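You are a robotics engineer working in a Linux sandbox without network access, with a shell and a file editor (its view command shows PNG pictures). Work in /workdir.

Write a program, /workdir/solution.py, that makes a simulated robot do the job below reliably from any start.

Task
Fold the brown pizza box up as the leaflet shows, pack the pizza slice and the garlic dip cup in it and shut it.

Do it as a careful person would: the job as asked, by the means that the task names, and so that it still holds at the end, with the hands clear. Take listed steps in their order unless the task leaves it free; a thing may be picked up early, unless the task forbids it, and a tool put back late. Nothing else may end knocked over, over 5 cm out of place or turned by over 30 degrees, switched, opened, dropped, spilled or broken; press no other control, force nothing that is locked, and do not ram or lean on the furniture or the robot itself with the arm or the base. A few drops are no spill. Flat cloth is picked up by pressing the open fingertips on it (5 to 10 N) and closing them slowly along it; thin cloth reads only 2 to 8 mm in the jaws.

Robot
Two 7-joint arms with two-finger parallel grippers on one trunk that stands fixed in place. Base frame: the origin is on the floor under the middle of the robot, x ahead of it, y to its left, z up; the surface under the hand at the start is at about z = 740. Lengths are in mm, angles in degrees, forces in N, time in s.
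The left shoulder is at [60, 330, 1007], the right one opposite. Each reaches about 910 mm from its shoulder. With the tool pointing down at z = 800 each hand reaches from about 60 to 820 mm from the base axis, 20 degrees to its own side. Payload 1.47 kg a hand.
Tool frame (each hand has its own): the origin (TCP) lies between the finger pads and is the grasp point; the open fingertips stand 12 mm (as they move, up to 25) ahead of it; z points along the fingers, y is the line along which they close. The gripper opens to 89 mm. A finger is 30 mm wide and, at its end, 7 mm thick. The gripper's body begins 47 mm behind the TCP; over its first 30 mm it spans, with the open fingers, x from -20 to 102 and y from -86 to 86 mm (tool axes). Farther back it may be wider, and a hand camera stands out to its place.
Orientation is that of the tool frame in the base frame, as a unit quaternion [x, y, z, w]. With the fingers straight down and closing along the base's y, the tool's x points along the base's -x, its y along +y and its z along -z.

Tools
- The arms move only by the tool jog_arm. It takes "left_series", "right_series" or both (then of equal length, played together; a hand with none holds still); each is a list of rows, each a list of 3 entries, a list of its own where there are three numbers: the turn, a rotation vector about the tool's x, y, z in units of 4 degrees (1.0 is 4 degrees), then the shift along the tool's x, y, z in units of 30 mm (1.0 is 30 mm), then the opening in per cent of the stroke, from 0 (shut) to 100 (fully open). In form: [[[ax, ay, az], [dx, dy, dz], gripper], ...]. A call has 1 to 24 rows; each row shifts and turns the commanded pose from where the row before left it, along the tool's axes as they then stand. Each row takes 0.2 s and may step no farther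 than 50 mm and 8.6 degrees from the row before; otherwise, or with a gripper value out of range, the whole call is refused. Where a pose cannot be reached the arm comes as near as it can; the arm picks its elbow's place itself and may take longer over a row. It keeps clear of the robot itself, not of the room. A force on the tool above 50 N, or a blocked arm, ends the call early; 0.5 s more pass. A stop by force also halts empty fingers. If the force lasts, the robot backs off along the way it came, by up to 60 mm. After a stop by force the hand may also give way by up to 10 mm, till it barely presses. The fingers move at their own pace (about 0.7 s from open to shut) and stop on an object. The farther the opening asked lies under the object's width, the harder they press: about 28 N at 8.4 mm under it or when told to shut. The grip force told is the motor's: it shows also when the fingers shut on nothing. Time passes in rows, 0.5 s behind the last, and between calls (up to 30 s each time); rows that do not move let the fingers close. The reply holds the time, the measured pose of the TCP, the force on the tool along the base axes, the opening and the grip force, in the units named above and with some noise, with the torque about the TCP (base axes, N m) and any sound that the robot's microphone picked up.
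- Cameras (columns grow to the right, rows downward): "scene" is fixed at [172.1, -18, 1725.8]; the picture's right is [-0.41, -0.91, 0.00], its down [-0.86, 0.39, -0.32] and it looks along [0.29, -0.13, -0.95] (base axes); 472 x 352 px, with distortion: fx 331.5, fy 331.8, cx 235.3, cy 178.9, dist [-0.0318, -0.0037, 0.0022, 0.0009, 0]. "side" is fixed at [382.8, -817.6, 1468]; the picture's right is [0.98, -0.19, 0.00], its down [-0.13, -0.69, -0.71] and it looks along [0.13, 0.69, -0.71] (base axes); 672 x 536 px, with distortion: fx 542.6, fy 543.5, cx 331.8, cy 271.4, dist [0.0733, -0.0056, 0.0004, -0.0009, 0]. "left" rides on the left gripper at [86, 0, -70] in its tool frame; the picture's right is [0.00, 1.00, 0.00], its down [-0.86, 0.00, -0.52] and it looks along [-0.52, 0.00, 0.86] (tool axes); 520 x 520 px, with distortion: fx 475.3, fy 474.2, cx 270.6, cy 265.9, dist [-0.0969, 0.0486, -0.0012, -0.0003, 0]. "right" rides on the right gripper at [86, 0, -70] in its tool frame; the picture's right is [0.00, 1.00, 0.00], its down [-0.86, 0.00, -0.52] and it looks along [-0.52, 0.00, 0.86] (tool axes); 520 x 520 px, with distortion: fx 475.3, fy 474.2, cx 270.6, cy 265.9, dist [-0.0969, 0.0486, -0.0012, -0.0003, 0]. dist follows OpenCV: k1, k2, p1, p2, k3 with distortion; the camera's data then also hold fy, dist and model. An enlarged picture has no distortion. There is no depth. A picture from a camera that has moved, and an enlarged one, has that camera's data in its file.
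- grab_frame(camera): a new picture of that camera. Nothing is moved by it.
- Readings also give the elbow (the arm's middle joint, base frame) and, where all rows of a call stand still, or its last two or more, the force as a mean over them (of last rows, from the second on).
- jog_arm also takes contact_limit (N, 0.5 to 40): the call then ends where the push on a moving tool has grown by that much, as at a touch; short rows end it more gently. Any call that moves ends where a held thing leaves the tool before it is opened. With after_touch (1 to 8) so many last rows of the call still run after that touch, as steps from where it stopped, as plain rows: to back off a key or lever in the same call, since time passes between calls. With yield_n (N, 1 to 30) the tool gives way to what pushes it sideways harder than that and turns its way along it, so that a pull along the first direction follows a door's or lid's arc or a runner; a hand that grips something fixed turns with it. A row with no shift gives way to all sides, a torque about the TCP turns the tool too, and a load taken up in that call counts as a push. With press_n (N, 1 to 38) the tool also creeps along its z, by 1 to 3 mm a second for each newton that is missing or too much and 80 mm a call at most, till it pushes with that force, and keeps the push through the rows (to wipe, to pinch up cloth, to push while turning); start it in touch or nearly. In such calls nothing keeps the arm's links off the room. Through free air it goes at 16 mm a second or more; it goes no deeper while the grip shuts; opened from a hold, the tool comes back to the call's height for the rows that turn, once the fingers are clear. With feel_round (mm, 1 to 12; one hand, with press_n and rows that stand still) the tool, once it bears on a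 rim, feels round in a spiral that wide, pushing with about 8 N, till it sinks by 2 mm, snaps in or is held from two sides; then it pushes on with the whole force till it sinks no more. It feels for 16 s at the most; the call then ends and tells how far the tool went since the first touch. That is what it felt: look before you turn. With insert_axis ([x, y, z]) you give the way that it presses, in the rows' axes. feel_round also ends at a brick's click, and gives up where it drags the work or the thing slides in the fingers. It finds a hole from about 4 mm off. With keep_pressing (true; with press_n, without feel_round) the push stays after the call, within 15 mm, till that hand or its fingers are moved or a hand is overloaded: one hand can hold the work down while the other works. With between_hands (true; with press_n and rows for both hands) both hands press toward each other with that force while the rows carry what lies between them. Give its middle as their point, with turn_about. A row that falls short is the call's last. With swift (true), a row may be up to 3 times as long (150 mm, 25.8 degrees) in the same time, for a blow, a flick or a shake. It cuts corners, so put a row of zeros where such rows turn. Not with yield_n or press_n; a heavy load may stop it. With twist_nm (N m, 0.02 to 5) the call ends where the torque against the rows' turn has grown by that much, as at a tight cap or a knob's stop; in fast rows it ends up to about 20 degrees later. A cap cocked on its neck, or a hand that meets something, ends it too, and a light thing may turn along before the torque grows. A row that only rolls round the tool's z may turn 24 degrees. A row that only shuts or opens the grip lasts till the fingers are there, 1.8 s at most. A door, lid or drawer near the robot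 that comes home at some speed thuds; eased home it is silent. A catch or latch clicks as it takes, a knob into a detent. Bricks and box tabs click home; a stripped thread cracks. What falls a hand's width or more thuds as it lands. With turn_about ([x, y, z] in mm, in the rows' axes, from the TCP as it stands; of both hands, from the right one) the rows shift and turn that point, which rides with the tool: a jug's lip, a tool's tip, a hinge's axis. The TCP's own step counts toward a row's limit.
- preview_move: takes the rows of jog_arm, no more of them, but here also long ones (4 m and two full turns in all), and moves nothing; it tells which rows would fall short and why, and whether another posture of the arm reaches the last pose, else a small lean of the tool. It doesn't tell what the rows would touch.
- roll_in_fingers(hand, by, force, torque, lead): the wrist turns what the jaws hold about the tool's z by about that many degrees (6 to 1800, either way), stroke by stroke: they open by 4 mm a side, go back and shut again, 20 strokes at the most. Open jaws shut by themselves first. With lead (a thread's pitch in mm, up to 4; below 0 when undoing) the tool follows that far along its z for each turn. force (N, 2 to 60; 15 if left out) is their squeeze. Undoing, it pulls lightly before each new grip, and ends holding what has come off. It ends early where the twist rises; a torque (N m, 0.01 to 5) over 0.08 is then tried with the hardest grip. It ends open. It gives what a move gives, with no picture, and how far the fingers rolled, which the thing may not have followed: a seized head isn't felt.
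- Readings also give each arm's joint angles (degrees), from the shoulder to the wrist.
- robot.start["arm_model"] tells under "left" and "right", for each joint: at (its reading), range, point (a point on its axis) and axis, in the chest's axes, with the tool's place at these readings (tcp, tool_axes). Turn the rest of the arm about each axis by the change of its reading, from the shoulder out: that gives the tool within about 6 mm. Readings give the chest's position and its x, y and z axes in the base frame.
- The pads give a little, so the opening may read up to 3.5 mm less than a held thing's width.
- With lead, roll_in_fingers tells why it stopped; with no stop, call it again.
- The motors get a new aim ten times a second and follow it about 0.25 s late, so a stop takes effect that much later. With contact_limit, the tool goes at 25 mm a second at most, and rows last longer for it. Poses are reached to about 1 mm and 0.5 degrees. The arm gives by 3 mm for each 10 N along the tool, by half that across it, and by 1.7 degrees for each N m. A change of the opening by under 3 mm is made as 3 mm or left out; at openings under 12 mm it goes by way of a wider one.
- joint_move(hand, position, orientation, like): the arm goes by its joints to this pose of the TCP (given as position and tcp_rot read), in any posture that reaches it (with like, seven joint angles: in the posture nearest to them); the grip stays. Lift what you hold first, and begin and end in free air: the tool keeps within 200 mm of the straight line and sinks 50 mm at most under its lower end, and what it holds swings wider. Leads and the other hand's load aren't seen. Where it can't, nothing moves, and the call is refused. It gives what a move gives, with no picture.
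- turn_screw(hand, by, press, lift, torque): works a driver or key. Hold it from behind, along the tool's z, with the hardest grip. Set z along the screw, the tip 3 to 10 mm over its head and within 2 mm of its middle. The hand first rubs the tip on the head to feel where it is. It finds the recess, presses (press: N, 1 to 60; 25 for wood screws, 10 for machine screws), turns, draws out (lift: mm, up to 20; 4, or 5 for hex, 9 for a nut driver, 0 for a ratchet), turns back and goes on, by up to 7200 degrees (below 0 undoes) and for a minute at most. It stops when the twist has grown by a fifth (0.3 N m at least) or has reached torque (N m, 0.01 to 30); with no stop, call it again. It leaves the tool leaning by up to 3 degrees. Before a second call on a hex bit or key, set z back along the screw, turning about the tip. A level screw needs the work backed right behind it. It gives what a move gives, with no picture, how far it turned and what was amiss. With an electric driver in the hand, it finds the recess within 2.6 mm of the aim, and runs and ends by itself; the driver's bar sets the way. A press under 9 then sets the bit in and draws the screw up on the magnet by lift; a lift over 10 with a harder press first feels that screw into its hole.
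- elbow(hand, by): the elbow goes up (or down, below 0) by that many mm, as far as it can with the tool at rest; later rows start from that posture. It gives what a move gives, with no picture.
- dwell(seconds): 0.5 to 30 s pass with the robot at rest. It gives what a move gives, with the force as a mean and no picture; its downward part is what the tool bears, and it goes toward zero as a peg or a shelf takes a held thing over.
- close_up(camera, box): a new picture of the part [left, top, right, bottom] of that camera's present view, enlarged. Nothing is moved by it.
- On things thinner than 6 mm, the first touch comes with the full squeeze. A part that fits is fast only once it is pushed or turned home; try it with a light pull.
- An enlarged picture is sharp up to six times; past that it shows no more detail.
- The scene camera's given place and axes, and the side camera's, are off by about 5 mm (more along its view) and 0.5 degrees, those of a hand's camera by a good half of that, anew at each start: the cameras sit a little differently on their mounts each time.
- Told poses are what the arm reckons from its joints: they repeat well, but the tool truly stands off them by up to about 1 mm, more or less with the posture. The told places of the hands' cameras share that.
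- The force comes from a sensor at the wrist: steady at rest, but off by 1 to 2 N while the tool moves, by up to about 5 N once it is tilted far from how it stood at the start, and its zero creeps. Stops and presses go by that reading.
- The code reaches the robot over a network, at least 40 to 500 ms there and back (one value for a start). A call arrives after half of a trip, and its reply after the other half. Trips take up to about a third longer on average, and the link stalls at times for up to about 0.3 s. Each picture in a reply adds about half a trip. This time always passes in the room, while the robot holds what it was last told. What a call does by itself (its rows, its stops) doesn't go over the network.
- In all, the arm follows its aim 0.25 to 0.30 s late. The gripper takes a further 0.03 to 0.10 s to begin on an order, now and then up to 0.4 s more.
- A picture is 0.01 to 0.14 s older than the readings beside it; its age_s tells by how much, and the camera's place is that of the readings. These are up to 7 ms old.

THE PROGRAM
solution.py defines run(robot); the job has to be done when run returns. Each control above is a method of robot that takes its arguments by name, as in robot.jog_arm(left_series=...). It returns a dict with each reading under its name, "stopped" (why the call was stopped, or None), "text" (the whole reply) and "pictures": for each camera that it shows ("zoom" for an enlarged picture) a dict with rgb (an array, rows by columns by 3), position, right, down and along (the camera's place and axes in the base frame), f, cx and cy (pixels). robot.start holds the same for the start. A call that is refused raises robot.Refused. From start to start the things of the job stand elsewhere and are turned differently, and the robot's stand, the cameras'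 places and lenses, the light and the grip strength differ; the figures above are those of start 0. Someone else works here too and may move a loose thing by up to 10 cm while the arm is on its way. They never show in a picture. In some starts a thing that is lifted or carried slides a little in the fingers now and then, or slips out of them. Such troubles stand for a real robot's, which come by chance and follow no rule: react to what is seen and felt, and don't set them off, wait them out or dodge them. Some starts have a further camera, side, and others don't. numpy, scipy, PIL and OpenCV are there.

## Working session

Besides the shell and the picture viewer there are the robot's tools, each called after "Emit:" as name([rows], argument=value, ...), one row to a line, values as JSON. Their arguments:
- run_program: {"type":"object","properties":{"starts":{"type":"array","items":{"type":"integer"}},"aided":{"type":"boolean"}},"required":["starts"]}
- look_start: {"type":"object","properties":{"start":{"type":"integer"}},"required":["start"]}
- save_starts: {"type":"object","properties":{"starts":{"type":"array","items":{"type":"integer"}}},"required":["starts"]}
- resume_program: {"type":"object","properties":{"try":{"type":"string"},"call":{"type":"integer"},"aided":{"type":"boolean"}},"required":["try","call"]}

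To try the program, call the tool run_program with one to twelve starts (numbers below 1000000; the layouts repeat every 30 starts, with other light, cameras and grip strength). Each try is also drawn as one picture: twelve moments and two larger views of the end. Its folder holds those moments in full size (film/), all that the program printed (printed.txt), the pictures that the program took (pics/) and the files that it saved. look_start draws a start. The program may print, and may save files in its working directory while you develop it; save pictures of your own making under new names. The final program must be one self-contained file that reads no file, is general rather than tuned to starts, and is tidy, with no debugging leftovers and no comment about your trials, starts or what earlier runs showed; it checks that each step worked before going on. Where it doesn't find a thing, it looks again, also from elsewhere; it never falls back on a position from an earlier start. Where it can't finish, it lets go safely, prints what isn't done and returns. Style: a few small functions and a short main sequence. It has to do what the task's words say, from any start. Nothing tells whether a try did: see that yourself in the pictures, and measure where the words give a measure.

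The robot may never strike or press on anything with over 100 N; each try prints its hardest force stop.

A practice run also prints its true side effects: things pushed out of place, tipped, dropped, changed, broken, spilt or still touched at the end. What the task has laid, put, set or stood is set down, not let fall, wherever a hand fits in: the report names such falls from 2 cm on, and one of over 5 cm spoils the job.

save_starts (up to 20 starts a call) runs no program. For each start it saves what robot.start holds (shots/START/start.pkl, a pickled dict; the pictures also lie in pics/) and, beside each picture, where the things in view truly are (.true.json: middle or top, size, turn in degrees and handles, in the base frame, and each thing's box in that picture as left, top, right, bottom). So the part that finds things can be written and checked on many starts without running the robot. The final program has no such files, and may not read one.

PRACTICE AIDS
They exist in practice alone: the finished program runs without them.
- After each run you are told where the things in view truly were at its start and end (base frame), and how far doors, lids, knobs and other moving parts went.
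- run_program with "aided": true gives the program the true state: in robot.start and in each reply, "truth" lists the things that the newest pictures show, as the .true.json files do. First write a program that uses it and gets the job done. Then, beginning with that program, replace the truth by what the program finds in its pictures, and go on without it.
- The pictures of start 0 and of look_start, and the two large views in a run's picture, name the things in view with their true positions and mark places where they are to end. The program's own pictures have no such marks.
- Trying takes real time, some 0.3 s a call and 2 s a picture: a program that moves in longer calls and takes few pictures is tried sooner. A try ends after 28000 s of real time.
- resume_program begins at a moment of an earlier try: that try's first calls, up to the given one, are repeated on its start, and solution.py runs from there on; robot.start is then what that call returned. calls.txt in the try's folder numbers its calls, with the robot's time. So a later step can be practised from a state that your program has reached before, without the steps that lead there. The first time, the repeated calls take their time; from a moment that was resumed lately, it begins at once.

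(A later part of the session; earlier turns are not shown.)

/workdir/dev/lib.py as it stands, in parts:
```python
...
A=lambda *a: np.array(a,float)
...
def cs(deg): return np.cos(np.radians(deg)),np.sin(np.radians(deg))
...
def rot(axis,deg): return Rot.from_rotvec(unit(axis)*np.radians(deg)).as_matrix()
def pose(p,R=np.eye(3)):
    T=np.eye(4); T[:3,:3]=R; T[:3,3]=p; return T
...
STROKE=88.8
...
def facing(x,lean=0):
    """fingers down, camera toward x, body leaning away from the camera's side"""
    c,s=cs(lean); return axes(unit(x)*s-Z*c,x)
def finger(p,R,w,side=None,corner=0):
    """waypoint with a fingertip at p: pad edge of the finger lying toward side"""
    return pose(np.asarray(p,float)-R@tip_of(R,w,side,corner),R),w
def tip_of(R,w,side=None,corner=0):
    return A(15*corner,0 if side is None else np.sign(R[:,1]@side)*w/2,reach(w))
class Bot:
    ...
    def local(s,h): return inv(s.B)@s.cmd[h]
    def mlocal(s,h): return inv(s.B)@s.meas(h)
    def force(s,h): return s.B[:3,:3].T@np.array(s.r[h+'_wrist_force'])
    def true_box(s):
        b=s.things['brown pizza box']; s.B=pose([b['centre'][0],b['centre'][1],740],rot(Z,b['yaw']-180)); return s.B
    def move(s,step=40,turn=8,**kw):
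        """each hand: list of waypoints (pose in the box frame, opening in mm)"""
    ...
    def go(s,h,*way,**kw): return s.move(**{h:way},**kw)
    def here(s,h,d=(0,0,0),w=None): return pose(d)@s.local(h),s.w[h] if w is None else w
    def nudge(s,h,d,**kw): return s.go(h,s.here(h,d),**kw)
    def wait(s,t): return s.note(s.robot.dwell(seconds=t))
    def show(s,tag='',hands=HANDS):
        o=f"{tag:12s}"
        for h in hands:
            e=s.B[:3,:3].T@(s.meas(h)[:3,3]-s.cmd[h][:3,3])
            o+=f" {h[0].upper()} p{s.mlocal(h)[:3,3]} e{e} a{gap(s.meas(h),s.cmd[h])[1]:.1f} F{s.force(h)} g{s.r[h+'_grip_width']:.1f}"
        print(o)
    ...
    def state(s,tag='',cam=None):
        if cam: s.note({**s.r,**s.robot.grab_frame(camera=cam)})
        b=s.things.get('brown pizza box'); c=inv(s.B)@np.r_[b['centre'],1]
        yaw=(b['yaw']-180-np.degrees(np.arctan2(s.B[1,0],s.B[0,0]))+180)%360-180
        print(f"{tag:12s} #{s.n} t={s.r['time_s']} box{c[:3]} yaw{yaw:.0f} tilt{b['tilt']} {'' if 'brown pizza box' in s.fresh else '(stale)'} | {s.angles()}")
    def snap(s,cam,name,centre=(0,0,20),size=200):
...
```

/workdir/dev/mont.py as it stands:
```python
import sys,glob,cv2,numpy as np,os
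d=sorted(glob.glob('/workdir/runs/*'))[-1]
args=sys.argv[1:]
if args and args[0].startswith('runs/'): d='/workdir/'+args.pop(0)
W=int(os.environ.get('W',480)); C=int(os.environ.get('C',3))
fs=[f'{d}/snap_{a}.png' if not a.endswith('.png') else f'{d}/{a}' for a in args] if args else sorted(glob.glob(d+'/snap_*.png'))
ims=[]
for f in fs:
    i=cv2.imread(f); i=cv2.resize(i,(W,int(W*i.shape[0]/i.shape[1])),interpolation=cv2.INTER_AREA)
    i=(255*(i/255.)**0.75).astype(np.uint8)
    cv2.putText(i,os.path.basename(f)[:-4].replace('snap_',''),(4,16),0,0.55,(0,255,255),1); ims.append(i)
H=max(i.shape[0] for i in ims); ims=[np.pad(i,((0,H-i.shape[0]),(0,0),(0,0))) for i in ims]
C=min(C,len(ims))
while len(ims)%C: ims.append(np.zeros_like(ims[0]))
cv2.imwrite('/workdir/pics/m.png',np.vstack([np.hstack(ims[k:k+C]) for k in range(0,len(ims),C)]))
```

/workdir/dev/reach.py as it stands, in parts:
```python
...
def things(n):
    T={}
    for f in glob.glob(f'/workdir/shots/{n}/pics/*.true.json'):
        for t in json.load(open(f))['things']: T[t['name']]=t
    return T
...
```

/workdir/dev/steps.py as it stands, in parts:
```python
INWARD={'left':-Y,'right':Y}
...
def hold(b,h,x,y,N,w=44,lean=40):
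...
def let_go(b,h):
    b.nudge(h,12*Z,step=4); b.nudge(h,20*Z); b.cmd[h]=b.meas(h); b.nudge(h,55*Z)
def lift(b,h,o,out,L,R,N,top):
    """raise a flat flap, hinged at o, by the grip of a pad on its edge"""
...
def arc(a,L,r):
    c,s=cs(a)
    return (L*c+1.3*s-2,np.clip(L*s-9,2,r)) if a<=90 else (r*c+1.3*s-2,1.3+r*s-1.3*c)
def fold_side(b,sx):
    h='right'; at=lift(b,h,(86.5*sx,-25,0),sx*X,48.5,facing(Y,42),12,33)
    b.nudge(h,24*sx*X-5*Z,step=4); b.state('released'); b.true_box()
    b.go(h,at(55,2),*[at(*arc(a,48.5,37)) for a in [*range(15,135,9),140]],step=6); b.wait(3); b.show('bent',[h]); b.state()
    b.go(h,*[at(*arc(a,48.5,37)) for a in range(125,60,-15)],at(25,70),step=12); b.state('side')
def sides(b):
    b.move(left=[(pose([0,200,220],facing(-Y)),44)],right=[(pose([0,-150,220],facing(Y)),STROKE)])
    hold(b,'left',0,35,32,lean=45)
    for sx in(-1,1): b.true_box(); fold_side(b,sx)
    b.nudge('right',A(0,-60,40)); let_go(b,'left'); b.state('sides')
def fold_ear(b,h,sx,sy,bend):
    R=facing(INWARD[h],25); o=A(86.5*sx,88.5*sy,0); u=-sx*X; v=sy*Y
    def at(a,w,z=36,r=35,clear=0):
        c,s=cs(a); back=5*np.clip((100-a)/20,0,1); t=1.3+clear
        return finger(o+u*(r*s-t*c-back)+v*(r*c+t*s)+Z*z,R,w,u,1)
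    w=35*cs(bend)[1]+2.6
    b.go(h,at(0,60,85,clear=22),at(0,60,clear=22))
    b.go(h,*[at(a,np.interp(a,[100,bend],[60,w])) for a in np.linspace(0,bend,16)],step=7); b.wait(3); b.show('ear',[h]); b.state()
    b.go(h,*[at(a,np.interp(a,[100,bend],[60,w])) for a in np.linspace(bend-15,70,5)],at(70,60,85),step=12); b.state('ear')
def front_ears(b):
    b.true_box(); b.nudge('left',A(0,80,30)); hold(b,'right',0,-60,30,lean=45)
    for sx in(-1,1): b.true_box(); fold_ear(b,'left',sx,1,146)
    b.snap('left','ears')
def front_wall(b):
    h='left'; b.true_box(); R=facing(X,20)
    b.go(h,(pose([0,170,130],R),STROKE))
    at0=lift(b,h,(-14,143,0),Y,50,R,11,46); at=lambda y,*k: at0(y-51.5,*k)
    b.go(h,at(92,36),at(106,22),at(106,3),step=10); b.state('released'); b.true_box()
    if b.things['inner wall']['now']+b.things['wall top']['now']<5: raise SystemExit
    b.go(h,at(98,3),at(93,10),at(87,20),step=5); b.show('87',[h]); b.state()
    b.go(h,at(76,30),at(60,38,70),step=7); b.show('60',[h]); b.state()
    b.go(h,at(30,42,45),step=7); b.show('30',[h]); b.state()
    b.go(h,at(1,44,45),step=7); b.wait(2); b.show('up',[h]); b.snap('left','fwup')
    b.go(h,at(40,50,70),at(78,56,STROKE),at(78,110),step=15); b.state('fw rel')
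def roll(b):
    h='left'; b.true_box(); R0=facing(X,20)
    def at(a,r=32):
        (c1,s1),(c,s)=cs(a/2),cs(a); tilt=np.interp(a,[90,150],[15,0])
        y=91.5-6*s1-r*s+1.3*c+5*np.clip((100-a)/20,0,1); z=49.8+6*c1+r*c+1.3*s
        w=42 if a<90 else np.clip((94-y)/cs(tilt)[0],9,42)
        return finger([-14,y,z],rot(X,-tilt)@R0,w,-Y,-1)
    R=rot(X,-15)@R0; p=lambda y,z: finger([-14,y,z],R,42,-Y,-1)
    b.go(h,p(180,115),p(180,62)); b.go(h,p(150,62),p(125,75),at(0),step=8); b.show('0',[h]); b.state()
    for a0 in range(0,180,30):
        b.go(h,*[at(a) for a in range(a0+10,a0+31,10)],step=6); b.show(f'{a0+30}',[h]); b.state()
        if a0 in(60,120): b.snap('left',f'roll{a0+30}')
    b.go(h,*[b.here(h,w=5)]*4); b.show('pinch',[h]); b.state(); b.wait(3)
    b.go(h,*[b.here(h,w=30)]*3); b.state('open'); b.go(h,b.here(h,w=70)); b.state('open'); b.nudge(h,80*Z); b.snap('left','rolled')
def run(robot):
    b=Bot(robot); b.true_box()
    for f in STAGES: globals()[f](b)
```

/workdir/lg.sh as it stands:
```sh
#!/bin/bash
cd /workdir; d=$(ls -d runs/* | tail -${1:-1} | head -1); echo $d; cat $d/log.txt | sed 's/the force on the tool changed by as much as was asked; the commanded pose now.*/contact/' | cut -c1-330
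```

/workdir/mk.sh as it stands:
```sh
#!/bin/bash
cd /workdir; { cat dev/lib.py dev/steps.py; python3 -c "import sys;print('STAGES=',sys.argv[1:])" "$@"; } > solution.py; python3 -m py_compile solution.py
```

View /workdir/pics/m.png

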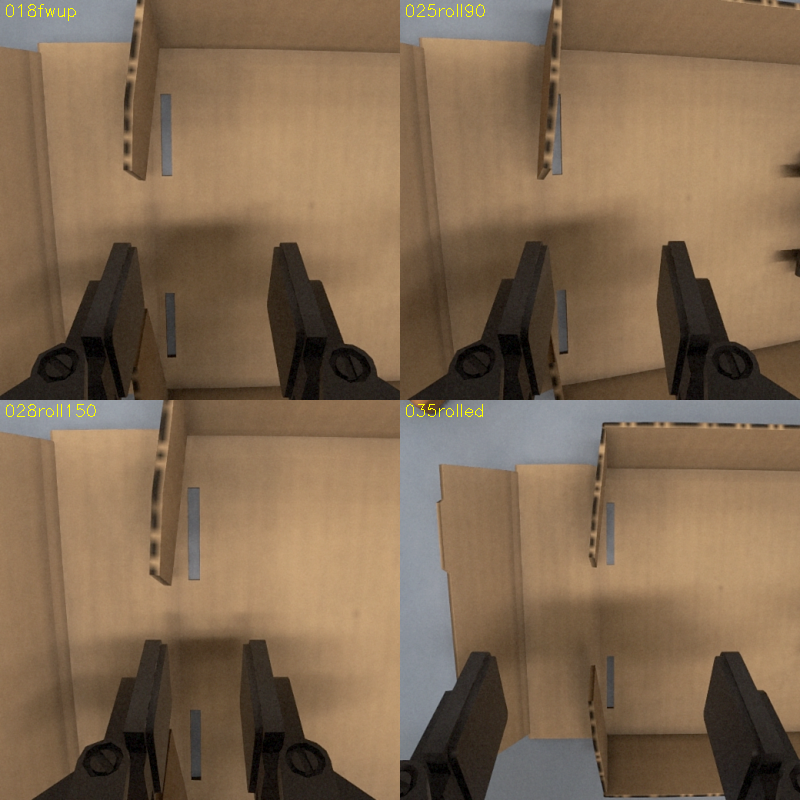

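```bash
cd /workdir; python3 - <<'EOF'
s=open('dev/steps.py').read()
i=s.index("    b.go(h,at(98,3),at(93,10)"); j=s.index('def roll(')
s=s[:i]+'''    b.go(h,at(97,3),at(90,8),at(80,14),at(66,16,60),at(54,16,30),step=6); b.show('54',[h]); b.state()
    mid=lambda a,w=0: finger([-14,93+48.5*cs(a)[0],16+48.5*cs(a)[1]],R,w,None,-1)
    b.go(h,*[mid(0)]*4); b.show('grip',[h]); b.state()
    for a0 in(0,30,60):
        b.go(h,*[mid(a) for a in range(a0+6,a0+31,6)],step=6); b.show(f'{a0+30}',[h]); b.state()
    b.wait(3); b.show('up',[h]); b.snap('left','fwup')
    b.go(h,*[b.here(h,w=STROKE)]*3); b.nudge(h,A(0,10,50)); b.state('fw rel')
'''+s[j:]
open('dev/steps.py','w').write(s)
EOF
./mk.sh front_wall roll
```

```text
(no output)
```

Emit:
resume_program(try="021_start1", call=54, aided=true)

```text
start 1: the program ran to its end; ended at 181 s after 37 calls; force stops 1, the hardest at 52 N; side effects: lunch box is still touched; picture: runs/025_start1/film.png
truly, at the start (base frame, mm): brown pizza box middle [450.0, -114.0, 741.0], turned 177.0 degrees; pizza slice middle [629.0, 47.0, 750.0], turned 40.0 degrees; brown pizza box inside top [449.0, -116.0, 743.0], turned 177.0 degrees; garlic dip cup middle [530.0, 166.0, 752.0], turned -55.0 degrees; brown pizza box back wall middle [443.0, -229.0, 741.0], turned to -0.0 degrees (shut 90.0, open 0.0); brown pizza box inner wall middle [459.0, 56.0, 741.0], turned to 0.0 degrees (shut 90.0, open 0.0); brown pizza box right side middle [339.0, -108.0, 741.0], turned to 0.0 degrees (shut 90.0, open 0.0); brown pizza box right back ear middle [333.0, -223.0, 741.0], turned to 0.0 degrees (shut 90.0, open 0.0); brown pizza box wall top middle [457.0, 29.0, 741.0], turned to -0.0 degrees (shut 90.0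, open 0.0); brown pizza box left side middle [560.0, -120.0, 741.0], turned to 0.0 degrees (shut 90.0, open 0.0); brown pizza box left back ear middle [554.0, -235.0, 741.0], turned to 0.0 degrees (shut 90.0, open 0.0); brown pizza box front wall middle [456.0, 2.0, 741.0], turned to -0.0 degrees (shut 90.0, open 0.0); brown pizza box right front ear middle [345.0, 9.0, 741.0], turned to -0.0 degrees (shut 90.0, open 0.0); brown pizza box lid middle [437.0, -340.0, 741.0], turned to 0.0 degrees (shut 90.0, open 0.0); brown pizza box right lid wing middle [337.0, -338.0, 741.0], turned to 0.0 degrees (shut 90.0, open 0.0); brown pizza box left front ear middle [566.0, -2.0, 741.0], turned to -0.0 degrees (shut 90.0, open 0.0)
truly, at the end (base frame, mm): brown pizza box middle [452.0, -118.0, 741.0], turned 177.0 degrees; pizza slice middle [629.0, 47.0, 750.0], turned 40.0 degrees; brown pizza box inside top [452.0, -120.0, 743.0], turned 177.0 degrees; garlic dip cup middle [530.0, 166.0, 752.0], turned -55.0 degrees; brown pizza box back wall middle [445.0, -234.0, 742.0], turned to 0.1 degrees (shut 90.0, open 0.0); brown pizza box inner wall middle [458.0, -15.0, 801.0], turned to 60.1 degrees (shut 90.0, open 0.0); brown pizza box right back ear middle [353.0, -228.0, 765.0], turned to -1.1 degrees (shut 90.0, open 0.0); brown pizza box left back ear middle [537.0, -239.0, 765.0], turned to -0.5 degrees (shut 90.0, open 0.0); brown pizza box right side middle [360.0, -113.0, 765.0], turned to 77.5 degrees (shut 90.0, open 0.0); brown pizza box left side middle [544.0, -124.0, 765.0], turned to 76.7 degrees (shut 90.0, open 0.0); brown pizza box wall top middle [459.0, 3.0, 783.0], turned to 29.8 degrees (shut 90.0, open 0.0); brown pizza box right front ear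 middle [394.0, -23.0, 771.0], turned to 82.9 degrees (shut 90.0, open 0.0); brown pizza box front wall middle [458.0, -12.0, 761.0], turned to 52.1 degrees (shut 90.0, open 0.0); brown pizza box left front ear middle [521.0, -31.0, 772.0], turned to 84.1 degrees (shut 90.0, open 0.0); brown pizza box lid middle [438.0, -344.0, 742.0], turned to -0.1 degrees (shut 90.0, open 0.0); brown pizza box right lid wing middle [338.0, -342.0, 742.0], turned to 0.0 degrees (shut 90.0, open 0.0)
truly, parts that move: brown pizza box back wall turns from 90 (shut) to 0 (open) degrees: -0 at the start, -0 to 1.9 on the way, 0.1 at the end; brown pizza box inner wall turns from 90 (shut) to 0 (open) degrees: 0 at the start, -5.4 to 107.9 on the way, 60.1 at the end; brown pizza box right side turns from 90 (shut) to 0 (open) degrees: 0 at the start, 0 to 84.8 on the way, 77.5 at the end; brown pizza box right back ear turns from 90 (shut) to 0 (open) degrees: 0 at the start, -1.1 to 0 on the way, -1.1 at the end; brown pizza box wall top turns from 90 (shut) to 0 (open) degrees: -0 at the start, -0 to 59.8 on the way, 29.8 at the end; brown pizza box left side turns from 90 (shut) to 0 (open) degrees: 0 at the start, 0 to 84.8 on the way, 76.7 at the end; brown pizza box left back ear turns from 90 (shut) to 0 (open) degrees: 0 at the start, -0.5 to 0 on the way, -0.5 at the end; brown pizza box front wall turns from 90 (shut) to 0 (open) degrees: -0 at the start, -0.1 to 92.7 on the way, 52.1 at the end
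```

```bash
cd /workdir; ./lg.sh 1 | tail -n +8; W=400 C=2 python3 dev/mont.py
```

```text
  z=40.9 F=[-0.5  9.3  6.3] Rs=76 Ls=76 Rfe=83 Lfe=84 wt=39 iw=15 Rbe=-1
released     #12 t=136.5 box[ 0.1 -2.   1. ] yaw0 tilt0  | Rs=76 Ls=76 Rfe=83 Lfe=84 wt=16 iw=2 Rbe=-1
54           L p[ -8.1 131.5  45.1] e[ 0.3 -0.   0.3] a0.5 F[0.3 2.1 0.6] g30.7
             #13 t=139.1 box[ 2.3 -5.9  1. ] yaw0 tilt0  | Rs=76 Ls=76 Rfe=83 Lfe=84 fw=7 wt=53 iw=18 Rbe=-1
grip         L p[ -8.  138.7  45.7] e[ 0.2 -2.8  1.7] a0.7 F[ 0.  -2.8  0.1] g2.9
             #14 t=140.7 box[ 2.2 -3.9  1. ] yaw0 tilt0  | Rs=76 Ls=76 Rfe=83 Lfe=84 fw=8 wt=60 iw=22 Rbe=-1
30           L p[ -9.1 134.1  66.2] e[-0.9 -0.9 -2. ] a0.4 F[ 0.3 -3.1 -4.7] g3.1
             #15 t=142.6 box[ 2.1 -1.9  3. ] yaw0 tilt1  | Rs=76 Ls=76 Rfe=83 Lfe=84 fw=29 wt=44 iw=16 Rbe=-1 bw=1
60           L p[ -8.8 116.3  86.1] e[-0.6 -1.   0.1] a0.4 F[-0.9  0.5 -4.3] g2.9
             #16 t=144.4 box[ 2.1 -1.9  4. ] yaw0 tilt2  | Rs=76 Ls=76 Rfe=83 Lfe=84 fw=57 wt=26 iw=6 Rbe=-1 bw=2
90           L p[-8.2 93.7 92.5] e[0.  0.7 0. ] a0.5 F[-1.   3.7 -4.7] g3.1
             #17 t=146.2 box[ 2.1 -1.9  4. ] yaw0 tilt1  | Rs=76 Ls=76 Rfe=88 Lfe=88 fw=84 wt=10 iw=-5 Rbe=-1 bw=2
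up           L p[-8.2 93.5 92.5] e[0.  0.5 0. ] a0.3 F[-0.5  3.1 -5. ] g3.1
fwup         #19 t=150.0 box[ 2.1 -1.9  4. ] yaw0 tilt1  | Rs=76 Ls=76 Rfe=88 Lfe=88 fw=84 wt=10 iw=-5 Rbe=-1 bw=2
fw rel       #21 t=153.8 box[ 2.1 -1.9  1. ] yaw0 tilt0  | Rs=76 Ls=76 Rfe=83 Lfe=84 fw=46 wt=26 iw=2 Rbe=-1
0            L p[ -8.5 124.4 109.9] e[-0.5 -0.8  0.9] a0.4 F[ 0.4  0.9 -0.1] g42.0
             #23 t=158.9 box[-0.1  1.   1. ] yaw0 tilt0  | Rs=75 Ls=76 Rfe=85 Lfe=85 fw=74 wt=33 iw=4 Rbe=-1
30           L p[ -8.9 107.2 105.6] e[-0.9 -0.3  0.5] a0.3 F[0.1 0.8 0.3] g42.0
             #24 t=160.9 box[-0.1  1.   1. ] yaw0 tilt0  | Rs=75 Ls=76 Rfe=87 Lfe=87 fw=81 wt=40 iw=7 Rbe=-1
60           L p[-8.2 92.9 95.2] e[-0.1 -1.   1.9] a0.4 F[0.7 0.4 3. ] g42.0
             #25 t=162.9 box[-0.1  1.   1. ] yaw0 tilt0  | Rs=76 Ls=76 Rfe=97 Lfe=97 fw=86 wt=49 iw=11 Rbe=-1
90           L p[-8.3 80.2 82. ] e[-0.1 -2.9  4.6] a0.6 F[-0.3 -0.7  5.6] g38.4
             #26 t=164.9 box[-0.1  1.   1. ] yaw0 tilt0  | Rs=81 Ls=81 Rfe=110 Lfe=110 fw=93 wt=58 iw=16 Rbe=-1
roll90       #27 t=164.9 box[-0.1  1.   1. ] yaw0 tilt0  | Rs=81 Ls=81 Rfe=110 Lfe=110 fw=93 wt=58 iw=16 Rbe=-1
120          L p[-7.8 76.7 75.9] e[ 0.4 -2.9 12.7] a1.3 F[-7.2  4.9 24.1] g39.1
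             #28 t=167.4 box[-0.1  1.   1. ] yaw0 tilt0  | Rs=83 Ls=83 Rfe=109 Lfe=109 fw=92 wt=44 iw=49 Rbe=-1
150          L p[-7.9 76.3 74.6] e[ 0.5 -5.  21.7] a2.3 F[-14.1   9.2  43.7] g33.1
             #29 t=169.0 box[-0.1  1.   1. ] yaw0 tilt0  | Rs=84 Ls=84 Rfe=104 Lfe=104 fw=92 wt=20 iw=83 Rbe=-1
roll150      #30 t=169.0 box[-0.1  1.   1. ] yaw0 tilt0  | Rs=84 Ls=84 Rfe=104 Lfe=104 fw=92 wt=19 iw=85 Rbe=-1
   stopped: stopped in row 3 (left hand): the force on the tool passed its limit at 52 N (the readings are from after the stop); the commanded pose is now the measured one
180          L p[-7.3 80.3 72.7] e[0. 0. 0.] a0.0 F[-0.3  6.   3.4] g25.7
             #31 t=170.6 box[1.  0.1 1. ] yaw0 tilt0  | Rs=83 Ls=83 Rfe=94 Lfe=94 fw=91 wt=36 iw=82 Rbe=-1
pinch        L p[-5.9 81.7 72.8] e[1.4 1.4 0.1] a0.3 F[1.  8.  3.8] g18.0
             #32 t=172.3 box[ 2.2 -2.9  1. ] yaw0 tilt0  | Rs=84 Ls=84 Rfe=92 Lfe=92 fw=91 wt=32 iw=98 Rbe=-1
open         #34 t=178.1 box[ 2.2 -3.9  1. ] yaw0 tilt0  | Rs=83 Ls=83 Rfe=89 Lfe=89 fw=86 wt=37 iw=83 Rbe=-1
open         #35 t=179.5 box[ 2.2 -2.9  1. ] yaw0 tilt0  | Rs=78 Ls=77 Rfe=83 Lfe=84 fw=52 wt=30 iw=60 Rbe=-1
rolled       #37 t=180.7 box[ 2.2 -2.9  1. ] yaw0 tilt0  | Rs=78 Ls=77 Rfe=83 Lfe=84 fw=52 wt=30 iw=60 Rbe=-1
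```

View /workdir/pics/m.png

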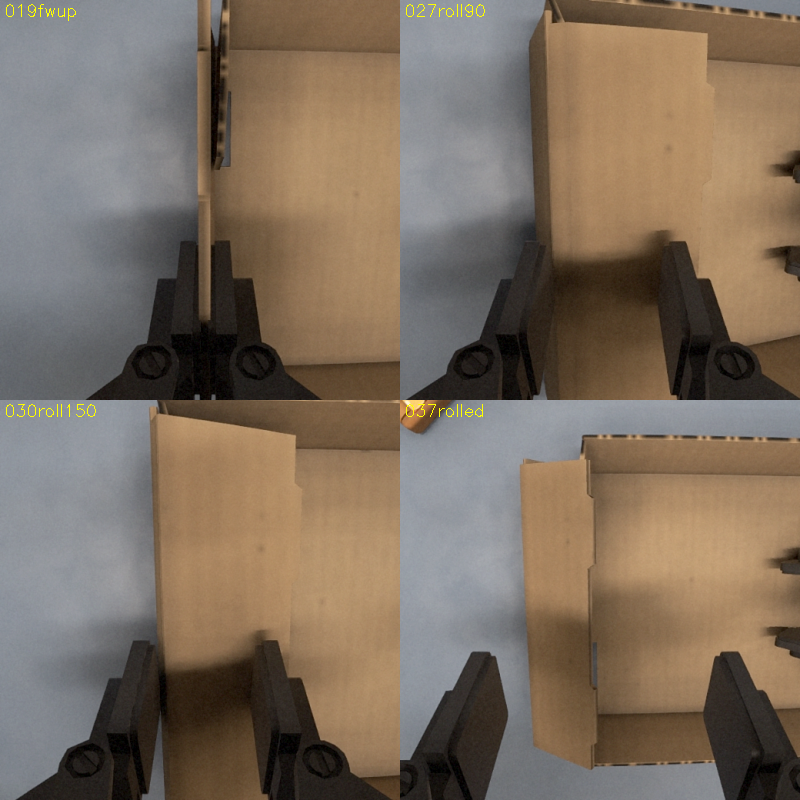

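```bash
cd /workdir; python3 - <<'EOF'
s=open('dev/steps.py').read()
i=s.index("def fold_side"); j=s.index('def front_ears(')
s=s[:i]+'''def fold_side(b,sx):
    h='right'; at=lift(b,h,(86.5*sx,-25,0),sx*X,48.5,facing(Y,42),12,30)
    b.nudge(h,24*sx*X-5*Z,step=4); b.state('released'); b.true_box(); b.show('holder',['left'])
    b.go(h,at(55,2),*[at(*arc(a,48.5,40)) for a in [*range(15,135,9),140]],step=6); b.show('bent',[h]); b.state()
    for a in(148,154,160,166):
        b.go(h,at(*arc(a,48.5,40)),step=3); b.wait(1); b.show(f'bent{a}',[h]); b.state()
        if b.things['right side' if sx<0 else 'left side']['now']>149: break
    b.wait(3); b.show('bent',[h]); b.state()
    b.go(h,*[at(*arc(a,48.5,40)) for a in range(140,70,-15)],at(20,70),step=12); b.state('side')
def sides(b):
    b.move(left=[(pose([0,200,220],facing(-Y)),36)],right=[(pose([0,-150,220],facing(Y)),STROKE)])
    hold(b,'left',0,35,32,w=36,lean=42)
    for sx in(-1,1): b.true_box(); fold_side(b,sx)
    b.nudge('right',A(0,-60,40)); let_go(b,'left'); b.state('sides')
def fold_ear(b,h,sx,sy,bend):
    R=facing(INWARD[h],25); o=A(86.5*sx,88.5*sy,0); u=-sx*X; v=sy*Y
    def at(a,w,z=36,r=35,clear=0):
        c,s=cs(a); back=5*np.clip((100-a)/20,0,1); t=1.3+clear
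        return finger(o+u*(r*s-t*c-back)+v*(r*c+t*s)+Z*z,R,w,u,1)
    w=35*cs(bend)[1]+2.6; wide=lambda a: np.interp(a,[0,70,100,bend],[30,60,60,w])
    b.go(h,at(-65,30,85,r=45),at(-65,30,r=45))
    b.go(h,*[at(a,wide(a)) for a in np.linspace(-50,bend,20)],step=7); b.wait(3); b.show('ear',[h]); b.state()
    b.go(h,*[at(a,wide(a)) for a in np.linspace(bend-15,70,5)],at(70,60,85),step=12); b.state('ear')
'''+s[j:]
s=s.replace("93+48.5*cs(a)[0],16+48.5*cs(a)[1]","91.5+48.5*cs(a)[0],16+46*cs(a)[1]")
s=s.replace("b.show(f'{a0+30}',[h]); b.state()\n        if a0 in(60,120)","b.show(f'{a0+30}',[h]); b.state()\n        if np.linalg.norm(b.force(h))>30: b.wait(2); b.state()\n        if a0 in(60,120)")
open('dev/steps.py','w').write(s)
EOF
./mk.sh sides front_ears front_wall roll; python3 dev/mock.py 1
```

```text
(no output)
```

Emit:
run_program(starts=[1], aided=true)

```text
start 1: the program ran to its end; ended at 211 s after 107 calls; force stops 1, the hardest at 50 N; side effects: lunch box is still touched; picture: runs/026_start1/film.png
truly, at the start (base frame, mm): brown pizza box middle [450.0, -114.0, 741.0], turned 177.0 degrees; pizza slice middle [629.0, 47.0, 750.0], turned 40.0 degrees; brown pizza box inside top [449.0, -116.0, 743.0], turned 177.0 degrees; garlic dip cup middle [530.0, 166.0, 752.0], turned -55.0 degrees; brown pizza box back wall middle [443.0, -229.0, 741.0], turned to -0.0 degrees (shut 90.0, open 0.0); brown pizza box inner wall middle [459.0, 56.0, 741.0], turned to 0.0 degrees (shut 90.0, open 0.0); brown pizza box right side middle [339.0, -108.0, 741.0], turned to 0.0 degrees (shut 90.0, open 0.0); brown pizza box right back ear middle [333.0, -223.0, 741.0], turned to 0.0 degrees (shut 90.0, open 0.0); brown pizza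 box wall top middle [457.0, 29.0, 741.0], turned to -0.0 degrees (shut 90.0, open 0.0); brown pizza box left side middle [560.0, -120.0, 741.0], turned to 0.0 degrees (shut 90.0, open 0.0); brown pizza box left back ear middle [554.0, -235.0, 741.0], turned to 0.0 degrees (shut 90.0, open 0.0); brown pizza box front wall middle [456.0, 2.0, 741.0], turned to -0.0 degrees (shut 90.0, open 0.0); brown pizza box right front ear middle [345.0, 9.0, 741.0], turned to -0.0 degrees (shut 90.0, open 0.0); brown pizza box lid middle [437.0, -340.0, 741.0], turned to 0.0 degrees (shut 90.0, open 0.0); brown pizza box right lid wing middle [337.0, -338.0, 741.0], turned to 0.0 degrees (shut 90.0, open 0.0); brown pizza box left front ear middle [566.0, -2.0, 741.0], turned to -0.0 degrees (shut 90.0, open 0.0)
truly, at the end (base frame, mm): brown pizza box middle [450.0, -120.0, 741.0], turned 177.0 degrees; pizza slice middle [629.0, 47.0, 750.0], turned 40.0 degrees; brown pizza box inside top [450.0, -122.0, 743.0], turned 177.0 degrees; garlic dip cup middle [530.0, 166.0, 752.0], turned -55.0 degrees; brown pizza box back wall middle [445.0, -236.0, 741.0], turned to 0.0 degrees (shut 90.0, open 0.0); brown pizza box inner wall middle [455.0, -19.0, 800.0], turned to 34.3 degrees (shut 90.0, open 0.0); brown pizza box wall top middle [456.0, 0.0, 782.0], turned to 56.6 degrees (shut 90.0, open 0.0); brown pizza box left side middle [537.0, -124.0, 766.0], turned to 90.5 degrees (shut 90.0, open 0.0); brown pizza box front wall middle [455.0, -13.0, 760.0], turned to 51.5 degrees (shut 90.0, open 0.0); brown pizza box right side middle [364.0, -116.0, 766.0], turned to 90.5 degrees (shut 90.0, open 0.0); brown pizza box left back ear middle [547.0, -235.0, 766.0], turned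 to -35.2 degrees (shut 90.0, open 0.0); brown pizza box right back ear middle [345.0, -226.0, 766.0], turned to -32.0 degrees (shut 90.0, open 0.0); brown pizza box right front ear middle [398.0, -28.0, 765.0], turned to 87.7 degrees (shut 90.0, open 0.0); brown pizza box left front ear middle [512.0, -33.0, 765.0], turned to 87.8 degrees (shut 90.0, open 0.0); brown pizza box lid middle [440.0, -346.0, 742.0], turned to -0.0 degrees (shut 90.0, open 0.0); brown pizza box left lid wing middle [540.0, -354.0, 742.0], turned to -0.0 degrees (shut 90.0, open 0.0)
truly, parts that move: brown pizza box back wall turns from 90 (shut) to 0 (open) degrees: -0 at the start, -0 to 2.7 on the way, 0 at the end; brown pizza box inner wall turns from 90 (shut) to 0 (open) degrees: 0 at the start, -4.4 to 61.2 on the way, 34.3 at the end; brown pizza box right side turns from 90 (shut) to 0 (open) degrees: 0 at the start, 0 to 155.5 on the way, 90.5 at the end; brown pizza box right back ear turns from 90 (shut) to 0 (open) degrees: 0 at the start, -61.5 to 0 on the way, -32 at the end; brown pizza box wall top turns from 90 (shut) to 0 (open) degrees: -0 at the start, -0 to 98.1 on the way, 56.6 at the end; brown pizza box left side turns from 90 (shut) to 0 (open) degrees: 0 at the start, 0 to 157.6 on the way, 90.5 at the end; brown pizza box left back ear turns from 90 (shut) to 0 (open) degrees: 0 at the start, -68 to 0.1 on the way, -35.2 at the end; brown pizza box front wall turns from 90 (shut) to 0 (open) degrees: -0 at the start, -0.1 to 90.6 on the way, 51.5 at the end
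```

```bash
cd /workdir; ./lg.sh 1 | grep -v '^  z='; W=400 C=3 python3 dev/mont.py
```

```text
runs/026_start1
hold[0.1 0.1 0. ] L p[-1.1 40.3 29.9] e[ 7.1 -5.1 20.5] a1.6 F[-1.5  0.9 32.1] g37.2
keep         L p[-1.2 40.3 29.9] e[0. 0. 0.] a0.0 F[-1.4  1.  32.1] g37.7
 lift z0=-0.3 F0=[ 0.2 -0.3 -0.5] F=[-12.    0.1   4.3]
released     #17 t=29.7 box[5.  0.3 1. ] yaw1 tilt0  | Rs=11
holder       L p[-3.1 39.8 29.7] e[ 2.4 -0.3 -0.2] a0.6 F[ 1.6 -0.8 31.2] g37.9
bent         R p[-13.3 -21.8  49.5] e[-2.4  0.4  0.6] a1.0 F[-5.8 -1.   3.9] g89.3
             #19 t=38.0 box[-0.  0.  1.] yaw0 tilt0  | Rs=136 Rfe=-3 Rbe=-3
bent148      R p[-10.  -21.8  45.6] e[-2.5  0.5  1.1] a1.1 F[-7.  -2.5  6.5] g89.3
             #21 t=41.0 box[-0.  0.  1.] yaw0 tilt0  | Rs=143 Rfe=-19 Rbe=-19
bent154      R p[ -8.6 -21.9  43.6] e[-3.2  0.3  2.7] a1.1 F[-7.3 -1.9  8.1] g89.3
             #23 t=44.0 box[-0.  0.  1.] yaw0 tilt0  | Rs=147 Rfe=-28 Rbe=-28
bent160      R p[ -5.8 -21.8  38.9] e[-2.2  0.4  1.8] a1.0 F[-5.9 -1.5  6.5] g89.3
             #25 t=47.0 box[-0.  0.  1.] yaw0 tilt0  | Rs=155 Rfe=-59 Rbe=-59
bent         R p[ -5.6 -21.8  38.6] e[-2.   0.4  1.5] a0.9 F[-5.3 -1.3  5.7] g89.3
             #26 t=50.7 box[-0.  0.  1.] yaw0 tilt0  | Rs=156 Rfe=-62 Rbe=-62
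side         #27 t=53.5 box[-0.  0.  1.] yaw0 tilt0  | Rs=92 Rfe=-32 Rbe=-32
 lift z0=-0.0 F0=[ 0.4 -0.2 -0.3] F=[11.3 -0.8  2.8]
released     #38 t=70.8 box[-3.  -0.1  1. ] yaw-1 tilt0  | Rs=92 Ls=16 Rfe=-32 Rbe=-32
holder       L p[-3.2 39.8 29.7] e[ 0.  -0.4 -0.2] a0.9 F[-2.1  1.2 33.5] g38.4
bent         R p[ 13.5 -23.2  51.1] e[ 2.5 -1.   2.2] a0.7 F[ 2.2 -0.2  4.5] g88.8
             #40 t=79.1 box[ 0. -0.  1.] yaw0 tilt0  | Rs=92 Ls=134 Rfe=-32 Rbe=-32
bent148      R p[ 10.6 -23.   48. ] e[ 3.  -0.8  3.5] a1.1 F[ 2.1 -1.   7.7] g89.3
             #42 t=82.1 box[ 0. -0.  1.] yaw0 tilt0  | Rs=92 Ls=140 Rfe=-32 Lfe=-11 Rbe=-32 Lbe=-11
bent154      R p[  9.2 -22.9  45.4] e[ 3.8 -0.7  4.5] a1.3 F[ 2.7 -0.6  9.7] g89.3
             #44 t=85.1 box[ 0. -0.  1.] yaw0 tilt0  | Rs=92 Ls=144 Rfe=-32 Lfe=-20 Rbe=-32 Lbe=-20
bent160      R p[  8.8 -22.4  42.3] e[ 5.1 -0.2  5.2] a1.6 F[ 3.7 -0.4 11.7] g89.5
             #46 t=88.1 box[ 0. -0.  1.] yaw0 tilt0  | Rs=92 Ls=147 Rfe=-32 Lfe=-29 Rbe=-32 Lbe=-29
bent166      R p[  5.9 -22.5  37.4] e[ 3.6 -0.3  4.3] a1.2 F[2.6 0.3 8.6] g89.5
             #48 t=91.0 box[ 0. -0.  1.] yaw0 tilt0  | Rs=92 Ls=156 Rfe=-32 Lfe=-62 Rbe=-32 Lbe=-62
bent         R p[  5.3 -22.6  36.5] e[ 3.  -0.3  3.4] a1.0 F[1.8 0.2 7.6] g89.3
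             #49 t=94.8 box[ 0. -0.  1.] yaw0 tilt0  | Rs=92 Ls=158 Rfe=-32 Lfe=-68 Rbe=-32 Lbe=-68
side         #50 t=97.8 box[ 0. -0.  1.] yaw0 tilt0  | Rs=92 Ls=93 Rfe=-32 Lfe=-35 Rbe=-32 Lbe=-35
   stopped: stopped in row 1 (left hand): the held thing left the tool; the commanded pose is now the measured one
sides        #54 t=102.9 box[-3.2  2.8  1. ] yaw0 tilt0  | Rs=92 Ls=93 Rfe=-32 Lfe=-35 Rbe=-32 Lbe=-35
hold[ 0.2 -0.2 -0.5] R p[  0.9 -66.6  29.3] e[ 2.6  3.2 10.6] a0.8 F[-0.1  1.5 29.3] g45.1
keep         R p[  0.9 -66.6  29.3] e[0. 0. 0.] a0.0 F[-0.3  1.4 29.2] g45.1
ear          L p[-76.9  84.2  53. ] e[ 0.  -0.3  0.5] a0.3 F[-0.7  0.5 -0.5] g22.8
             #63 t=122.6 box[-0.  0.  1.] yaw0 tilt0  | Rs=90 Ls=93 Rfe=144 Lfe=-35 Rbe=-32 Lbe=-35
ear          #64 t=125.5 box[-0.  0.  1.] yaw0 tilt0  | Rs=88 Ls=93 Rfe=82 Rbe=-32 Lbe=-35
ear          L p[77.5 85.2 51.9] e[ 0.6  0.7 -0.6] a0.3 F[0.3 0.4 0.3] g22.1
             #67 t=138.5 box[-0.  0.  1.] yaw0 tilt0  | Rs=88 Ls=89 Rfe=82 Lfe=145 Rbe=-32 Lbe=-35
ear          #68 t=141.4 box[ 0.1 -1.   1. ] yaw0 tilt0  | Rs=88 Ls=88 Rfe=82 Lfe=84 Rbe=-32 Lbe=-35
ears         #69 t=141.4 box[ 0.1 -1.   1. ] yaw0 tilt0  | Rs=88 Ls=88 Rfe=82 Lfe=84 Rbe=-32 Lbe=-35
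 lift z0=0.7 F0=[ 0.4 -0.2  0. ] F=[ 0.4 11.3  2.2]
released     #82 t=163.3 box[ 0.1 -2.   1. ] yaw0 tilt0  | Rs=88 Ls=88 Rfe=82 Lfe=84 wt=16 Rbe=-32 Lbe=-35
   stopped: stopped in row 9 (left hand): the force on the tool passed its limit at 50 N (the readings are from after the stop); the commanded pose is now the measured one
54           L p[ -2.8 142.4  46.5] e[0. 0. 0.] a0.0 F[ 0.4  0.7 -0.3] g45.6
             #83 t=166.1 box[ 2.3 -5.9  1. ] yaw0 tilt0  | Rs=88 Ls=88 Rfe=82 Lfe=84 fw=6 wt=38 iw=11 Rbe=-32 Lbe=-35
grip         L p[ -7.6 138.1  46. ] e[ 0.6 -1.9  2. ] a0.6 F[ 0.8 -2.2  2.5] g3.1
             #84 t=167.7 box[ 1.3 -4.9  1. ] yaw0 tilt0  | Rs=88 Ls=88 Rfe=82 Lfe=84 fw=2 wt=64 iw=23 Rbe=-32 Lbe=-35
30           L p[ -7.5 135.   67.2] e[0.7 1.5 0.2] a0.4 F[ 0.9  2.8 -0.9] g2.9
             #85 t=169.5 box[ 1.3 -4.9  6. ] yaw0 tilt3  | Rs=88 Ls=88 Rfe=82 Lfe=84 fw=14 wt=57 iw=16 Rbe=-32 Lbe=-35 bw=3
60           L p[ -6.7 118.1  83.6] e[ 1.5  2.4 -0.2] a0.5 F[ 0.5  3.7 -0.3] g3.1
             #86 t=171.3 box[ 1.3 -5.9  3. ] yaw0 tilt1  | Rs=87 Ls=87 Rfe=84 Lfe=84 fw=48 wt=35 iw=7 Rbe=-32 Lbe=-35 bw=1
90           L p[-6.2 93.3 92.2] e[2.  1.8 2.2] a0.5 F[0.2 4.6 4.5] g3.1
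             #87 t=173.1 box[ 1.3 -5.9  1. ] yaw0 tilt0  | Rs=86 Ls=87 Rfe=88 Lfe=88 fw=80 wt=14 iw=-4 Rbe=-32 Lbe=-35
up           L p[-6.3 92.9 92.3] e[1.9 1.4 2.3] a0.5 F[-0.   4.3  4.7] g3.1
fwup         #89 t=176.9 box[ 1.4 -6.9  1. ] yaw0 tilt0  | Rs=86 Ls=87 Rfe=88 Lfe=88 fw=80 wt=14 iw=-4 Rbe=-32 Lbe=-35
fw rel       #91 t=181.4 box[ 1.3 -5.9  1. ] yaw0 tilt0  | Rs=86 Ls=87 Rfe=83 Lfe=84 fw=44 wt=29 iw=3 Rbe=-32 Lbe=-35
0            L p[ -7.8 125.  109.2] e[ 0.3 -0.3  0.2] a0.1 F[0.7 0.7 0.4] g41.5
             #93 t=187.3 box[-0.  0.  1.] yaw0 tilt0  | Rs=85 Ls=86 Rfe=87 Lfe=87 fw=71 wt=37 iw=5 Rbe=-32 Lbe=-35
30           L p[ -8.5 107.1 105.4] e[-0.5 -0.4  0.3] a0.1 F[0.6 0.8 0.8] g41.5
             #94 t=189.3 box[-0.  0.  1.] yaw0 tilt0  | Rs=85 Ls=86 Rfe=88 Lfe=88 fw=77 wt=45 iw=7 Rbe=-32 Lbe=-35
60           L p[-8.1 93.4 94.2] e[-0.  -0.4  0.9] a0.2 F[0.3 0.1 2.5] g42.0
             #95 t=191.4 box[-0.  0.  1.] yaw0 tilt0  | Rs=85 Ls=86 Rfe=88 Lfe=89 fw=82 wt=56 iw=11 Rbe=-32 Lbe=-35
90           L p[-8.2 81.7 79.5] e[-0.  -1.4  2.1] a0.4 F[ 0.4 -0.2  3.3] g37.9
             #96 t=193.9 box[-0.  0.  1.] yaw0 tilt0  | Rs=86 Ls=87 Rfe=96 Lfe=94 fw=90 wt=68 iw=13 Rbe=-32 Lbe=-35
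roll90       #97 t=193.9 box[-0.  0.  1.] yaw0 tilt0  | Rs=86 Ls=87 Rfe=96 Lfe=94 fw=90 wt=68 iw=13 Rbe=-32 Lbe=-35
120          L p[-8.1 78.4 64.5] e[ 0.1 -1.2  1.3] a0.3 F[-0.1  0.4  4. ] g36.0
             #98 t=196.3 box[-0.  0.  1.] yaw0 tilt0  | Rs=90 Ls=90 Rfe=94 Lfe=94 fw=91 wt=93 iw=17 Rbe=-32 Lbe=-35
150          L p[-8.1 79.8 56.1] e[ 0.4 -1.5  3.2] a0.3 F[-0.3 -0.2  6.2] g27.1
             #99 t=198.3 box[-0.  0.  1.] yaw0 tilt0  | Rs=91 Ls=91 Rfe=92 Lfe=92 fw=91 wt=98 iw=40 Rbe=-32 Lbe=-35
roll150      #100 t=198.3 box[-0.  0.  1.] yaw0 tilt0  | Rs=91 Ls=91 Rfe=92 Lfe=92 fw=91 wt=98 iw=40 Rbe=-32 Lbe=-35
180          L p[-8.1 84.4 53.7] e[ 0.3 -4.7  7.3] a0.8 F[-1.5 -1.2 13.4] g18.7
             #101 t=200.1 box[-0.  0.  1.] yaw0 tilt0  | Rs=91 Ls=91 Rfe=90 Lfe=90 fw=90 wt=97 iw=61 Rbe=-32 Lbe=-35
pinch        L p[-8.1 84.6 53.7] e[ 0.3 -4.5  7.3] a0.8 F[-1.6 -1.1 13.8] g18.7
             #102 t=201.8 box[-0.  0.  1.] yaw0 tilt0  | Rs=91 Ls=91 Rfe=90 Lfe=90 fw=89 wt=97 iw=61 Rbe=-32 Lbe=-35
open         #104 t=208.1 box[-0.  0.  1.] yaw0 tilt0  | Rs=91 Ls=91 Rfe=90 Lfe=90 fw=88 wt=93 iw=52 Rbe=-32 Lbe=-35
open         #105 t=209.5 box[-0.  0.  1.] yaw0 tilt0  | Rs=90 Ls=91 Rfe=89 Lfe=89 fw=83 wt=79 iw=44 Rbe=-32 Lbe=-35
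rolled       #107 t=210.8 box[-0.  0.  1.] yaw0 tilt0  | Rs=90 Ls=90 Rfe=88 Lfe=88 fw=52 wt=57 iw=34 Rbe=-32 Lbe=-35
```

View /workdir/pics/m.png

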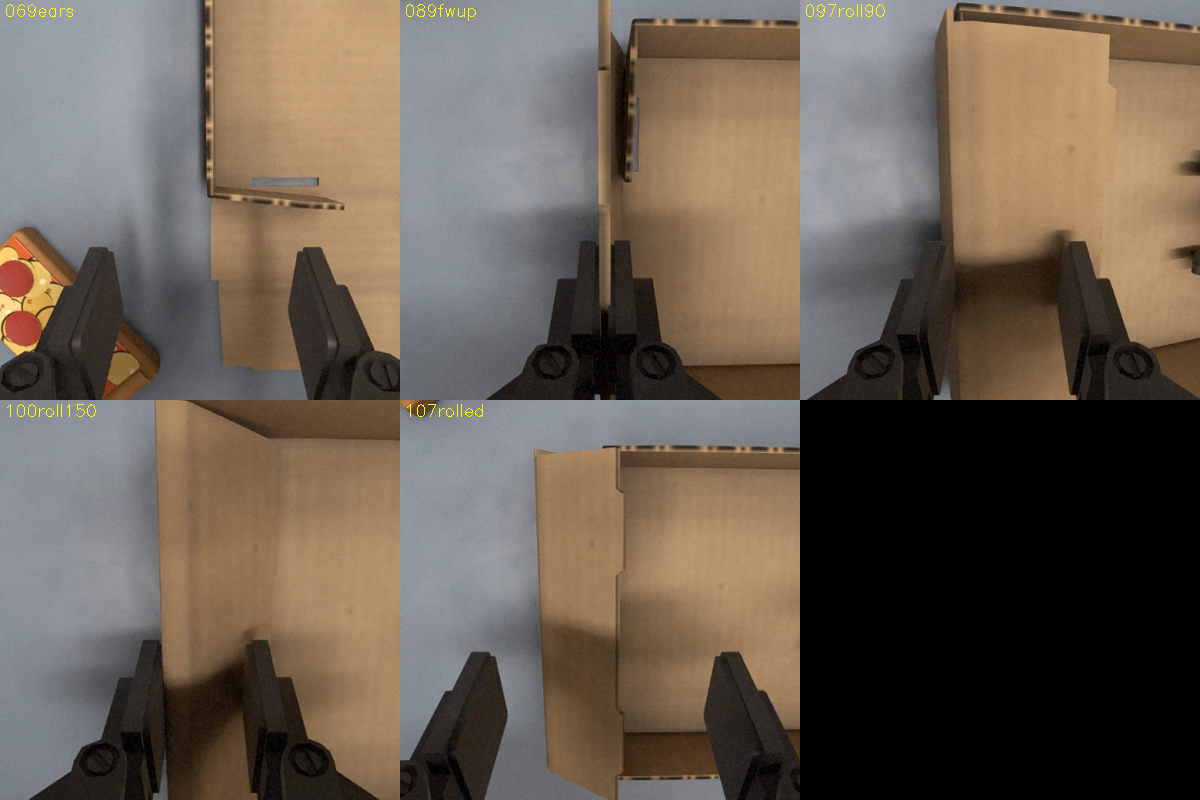

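```bash
cd /workdir; python3 - <<'EOF'
s=open('dev/steps.py').read()
i=s.index("def roll("); j=s.index('def run(')
s=s[:i]+'''def roll(b):
    h='left'; b.true_box(); R0=facing(X,20)
    def at(a,r=39):
        (c1,s1),(c,s)=cs(np.clip(a-13,25,96)),cs(a); tilt=np.interp(a,[90,150],[12,0])
        y=91.5-6*s1-r*s+1.3*c+5*np.clip((100-a)/20,0,1); z=49.8+6*c1+r*c+1.3*s
        w=50 if a<90 else np.clip((94-y)/cs(tilt)[0],9,50)
        return finger([-14,y,z],rot(X,-tilt)@R0,w,-Y,-1)
    R=rot(X,-12)@R0; p=lambda y,z: finger([-14,y,z],R,50,-Y,-1)
    b.go(h,p(160,115),p(160,72)); b.go(h,p(130,76),p(105,88),at(15),step=8)
    b.go(h,*[at(a) for a in range(25,116,10)],step=7); b.show('115',[h]); b.state()
    for a in(125,135,145,152):
        b.go(h,at(a),step=4); b.show(f'{a}',[h]); b.state()
    tip=tip_of(R0,20,-Y,-1)
    for w in(18,13,8,0):
        z=(b.mlocal(h)@np.r_[tip,1])[2]; dz=-(b.force(h)[2]+3)*.3
        T=b.local(h).copy(); T[:3,:3]=R0; T[1,3]=94-max(w,9.5)/2; T[2,3]-=dz
        b.go(h,*[(T,w)]*3); b.show(f'w{w}',[h]); b.state()
    b.wait(3); b.show('pinch',[h]); b.snap('left','pinch')
    b.go(h,*[b.here(h,w=30)]*3); b.state('open'); b.go(h,b.here(h,w=70)); b.state('open'); b.nudge(h,80*Z); b.snap('left','rolled')
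'''+s[j:]
s=s.replace("b.go(h,at(97,3),at(90,8),at(80,14),at(66,16,60),at(54,16,30),step=6)","b.go(h,*[at0(53*cs(a)[0]-4,max(3,53*cs(a)[1]-12)) for a in range(14,51,6)],at0(18,26,60),at0(4,16,30),step=6)")
s=s.replace("hold(b,'right',0,-60,30,lean=45)","hold(b,'right',0,-40,30,lean=45)")
open('dev/steps.py','w').write(s)
EOF
./mk.sh roll
```

```text
(no output)
```

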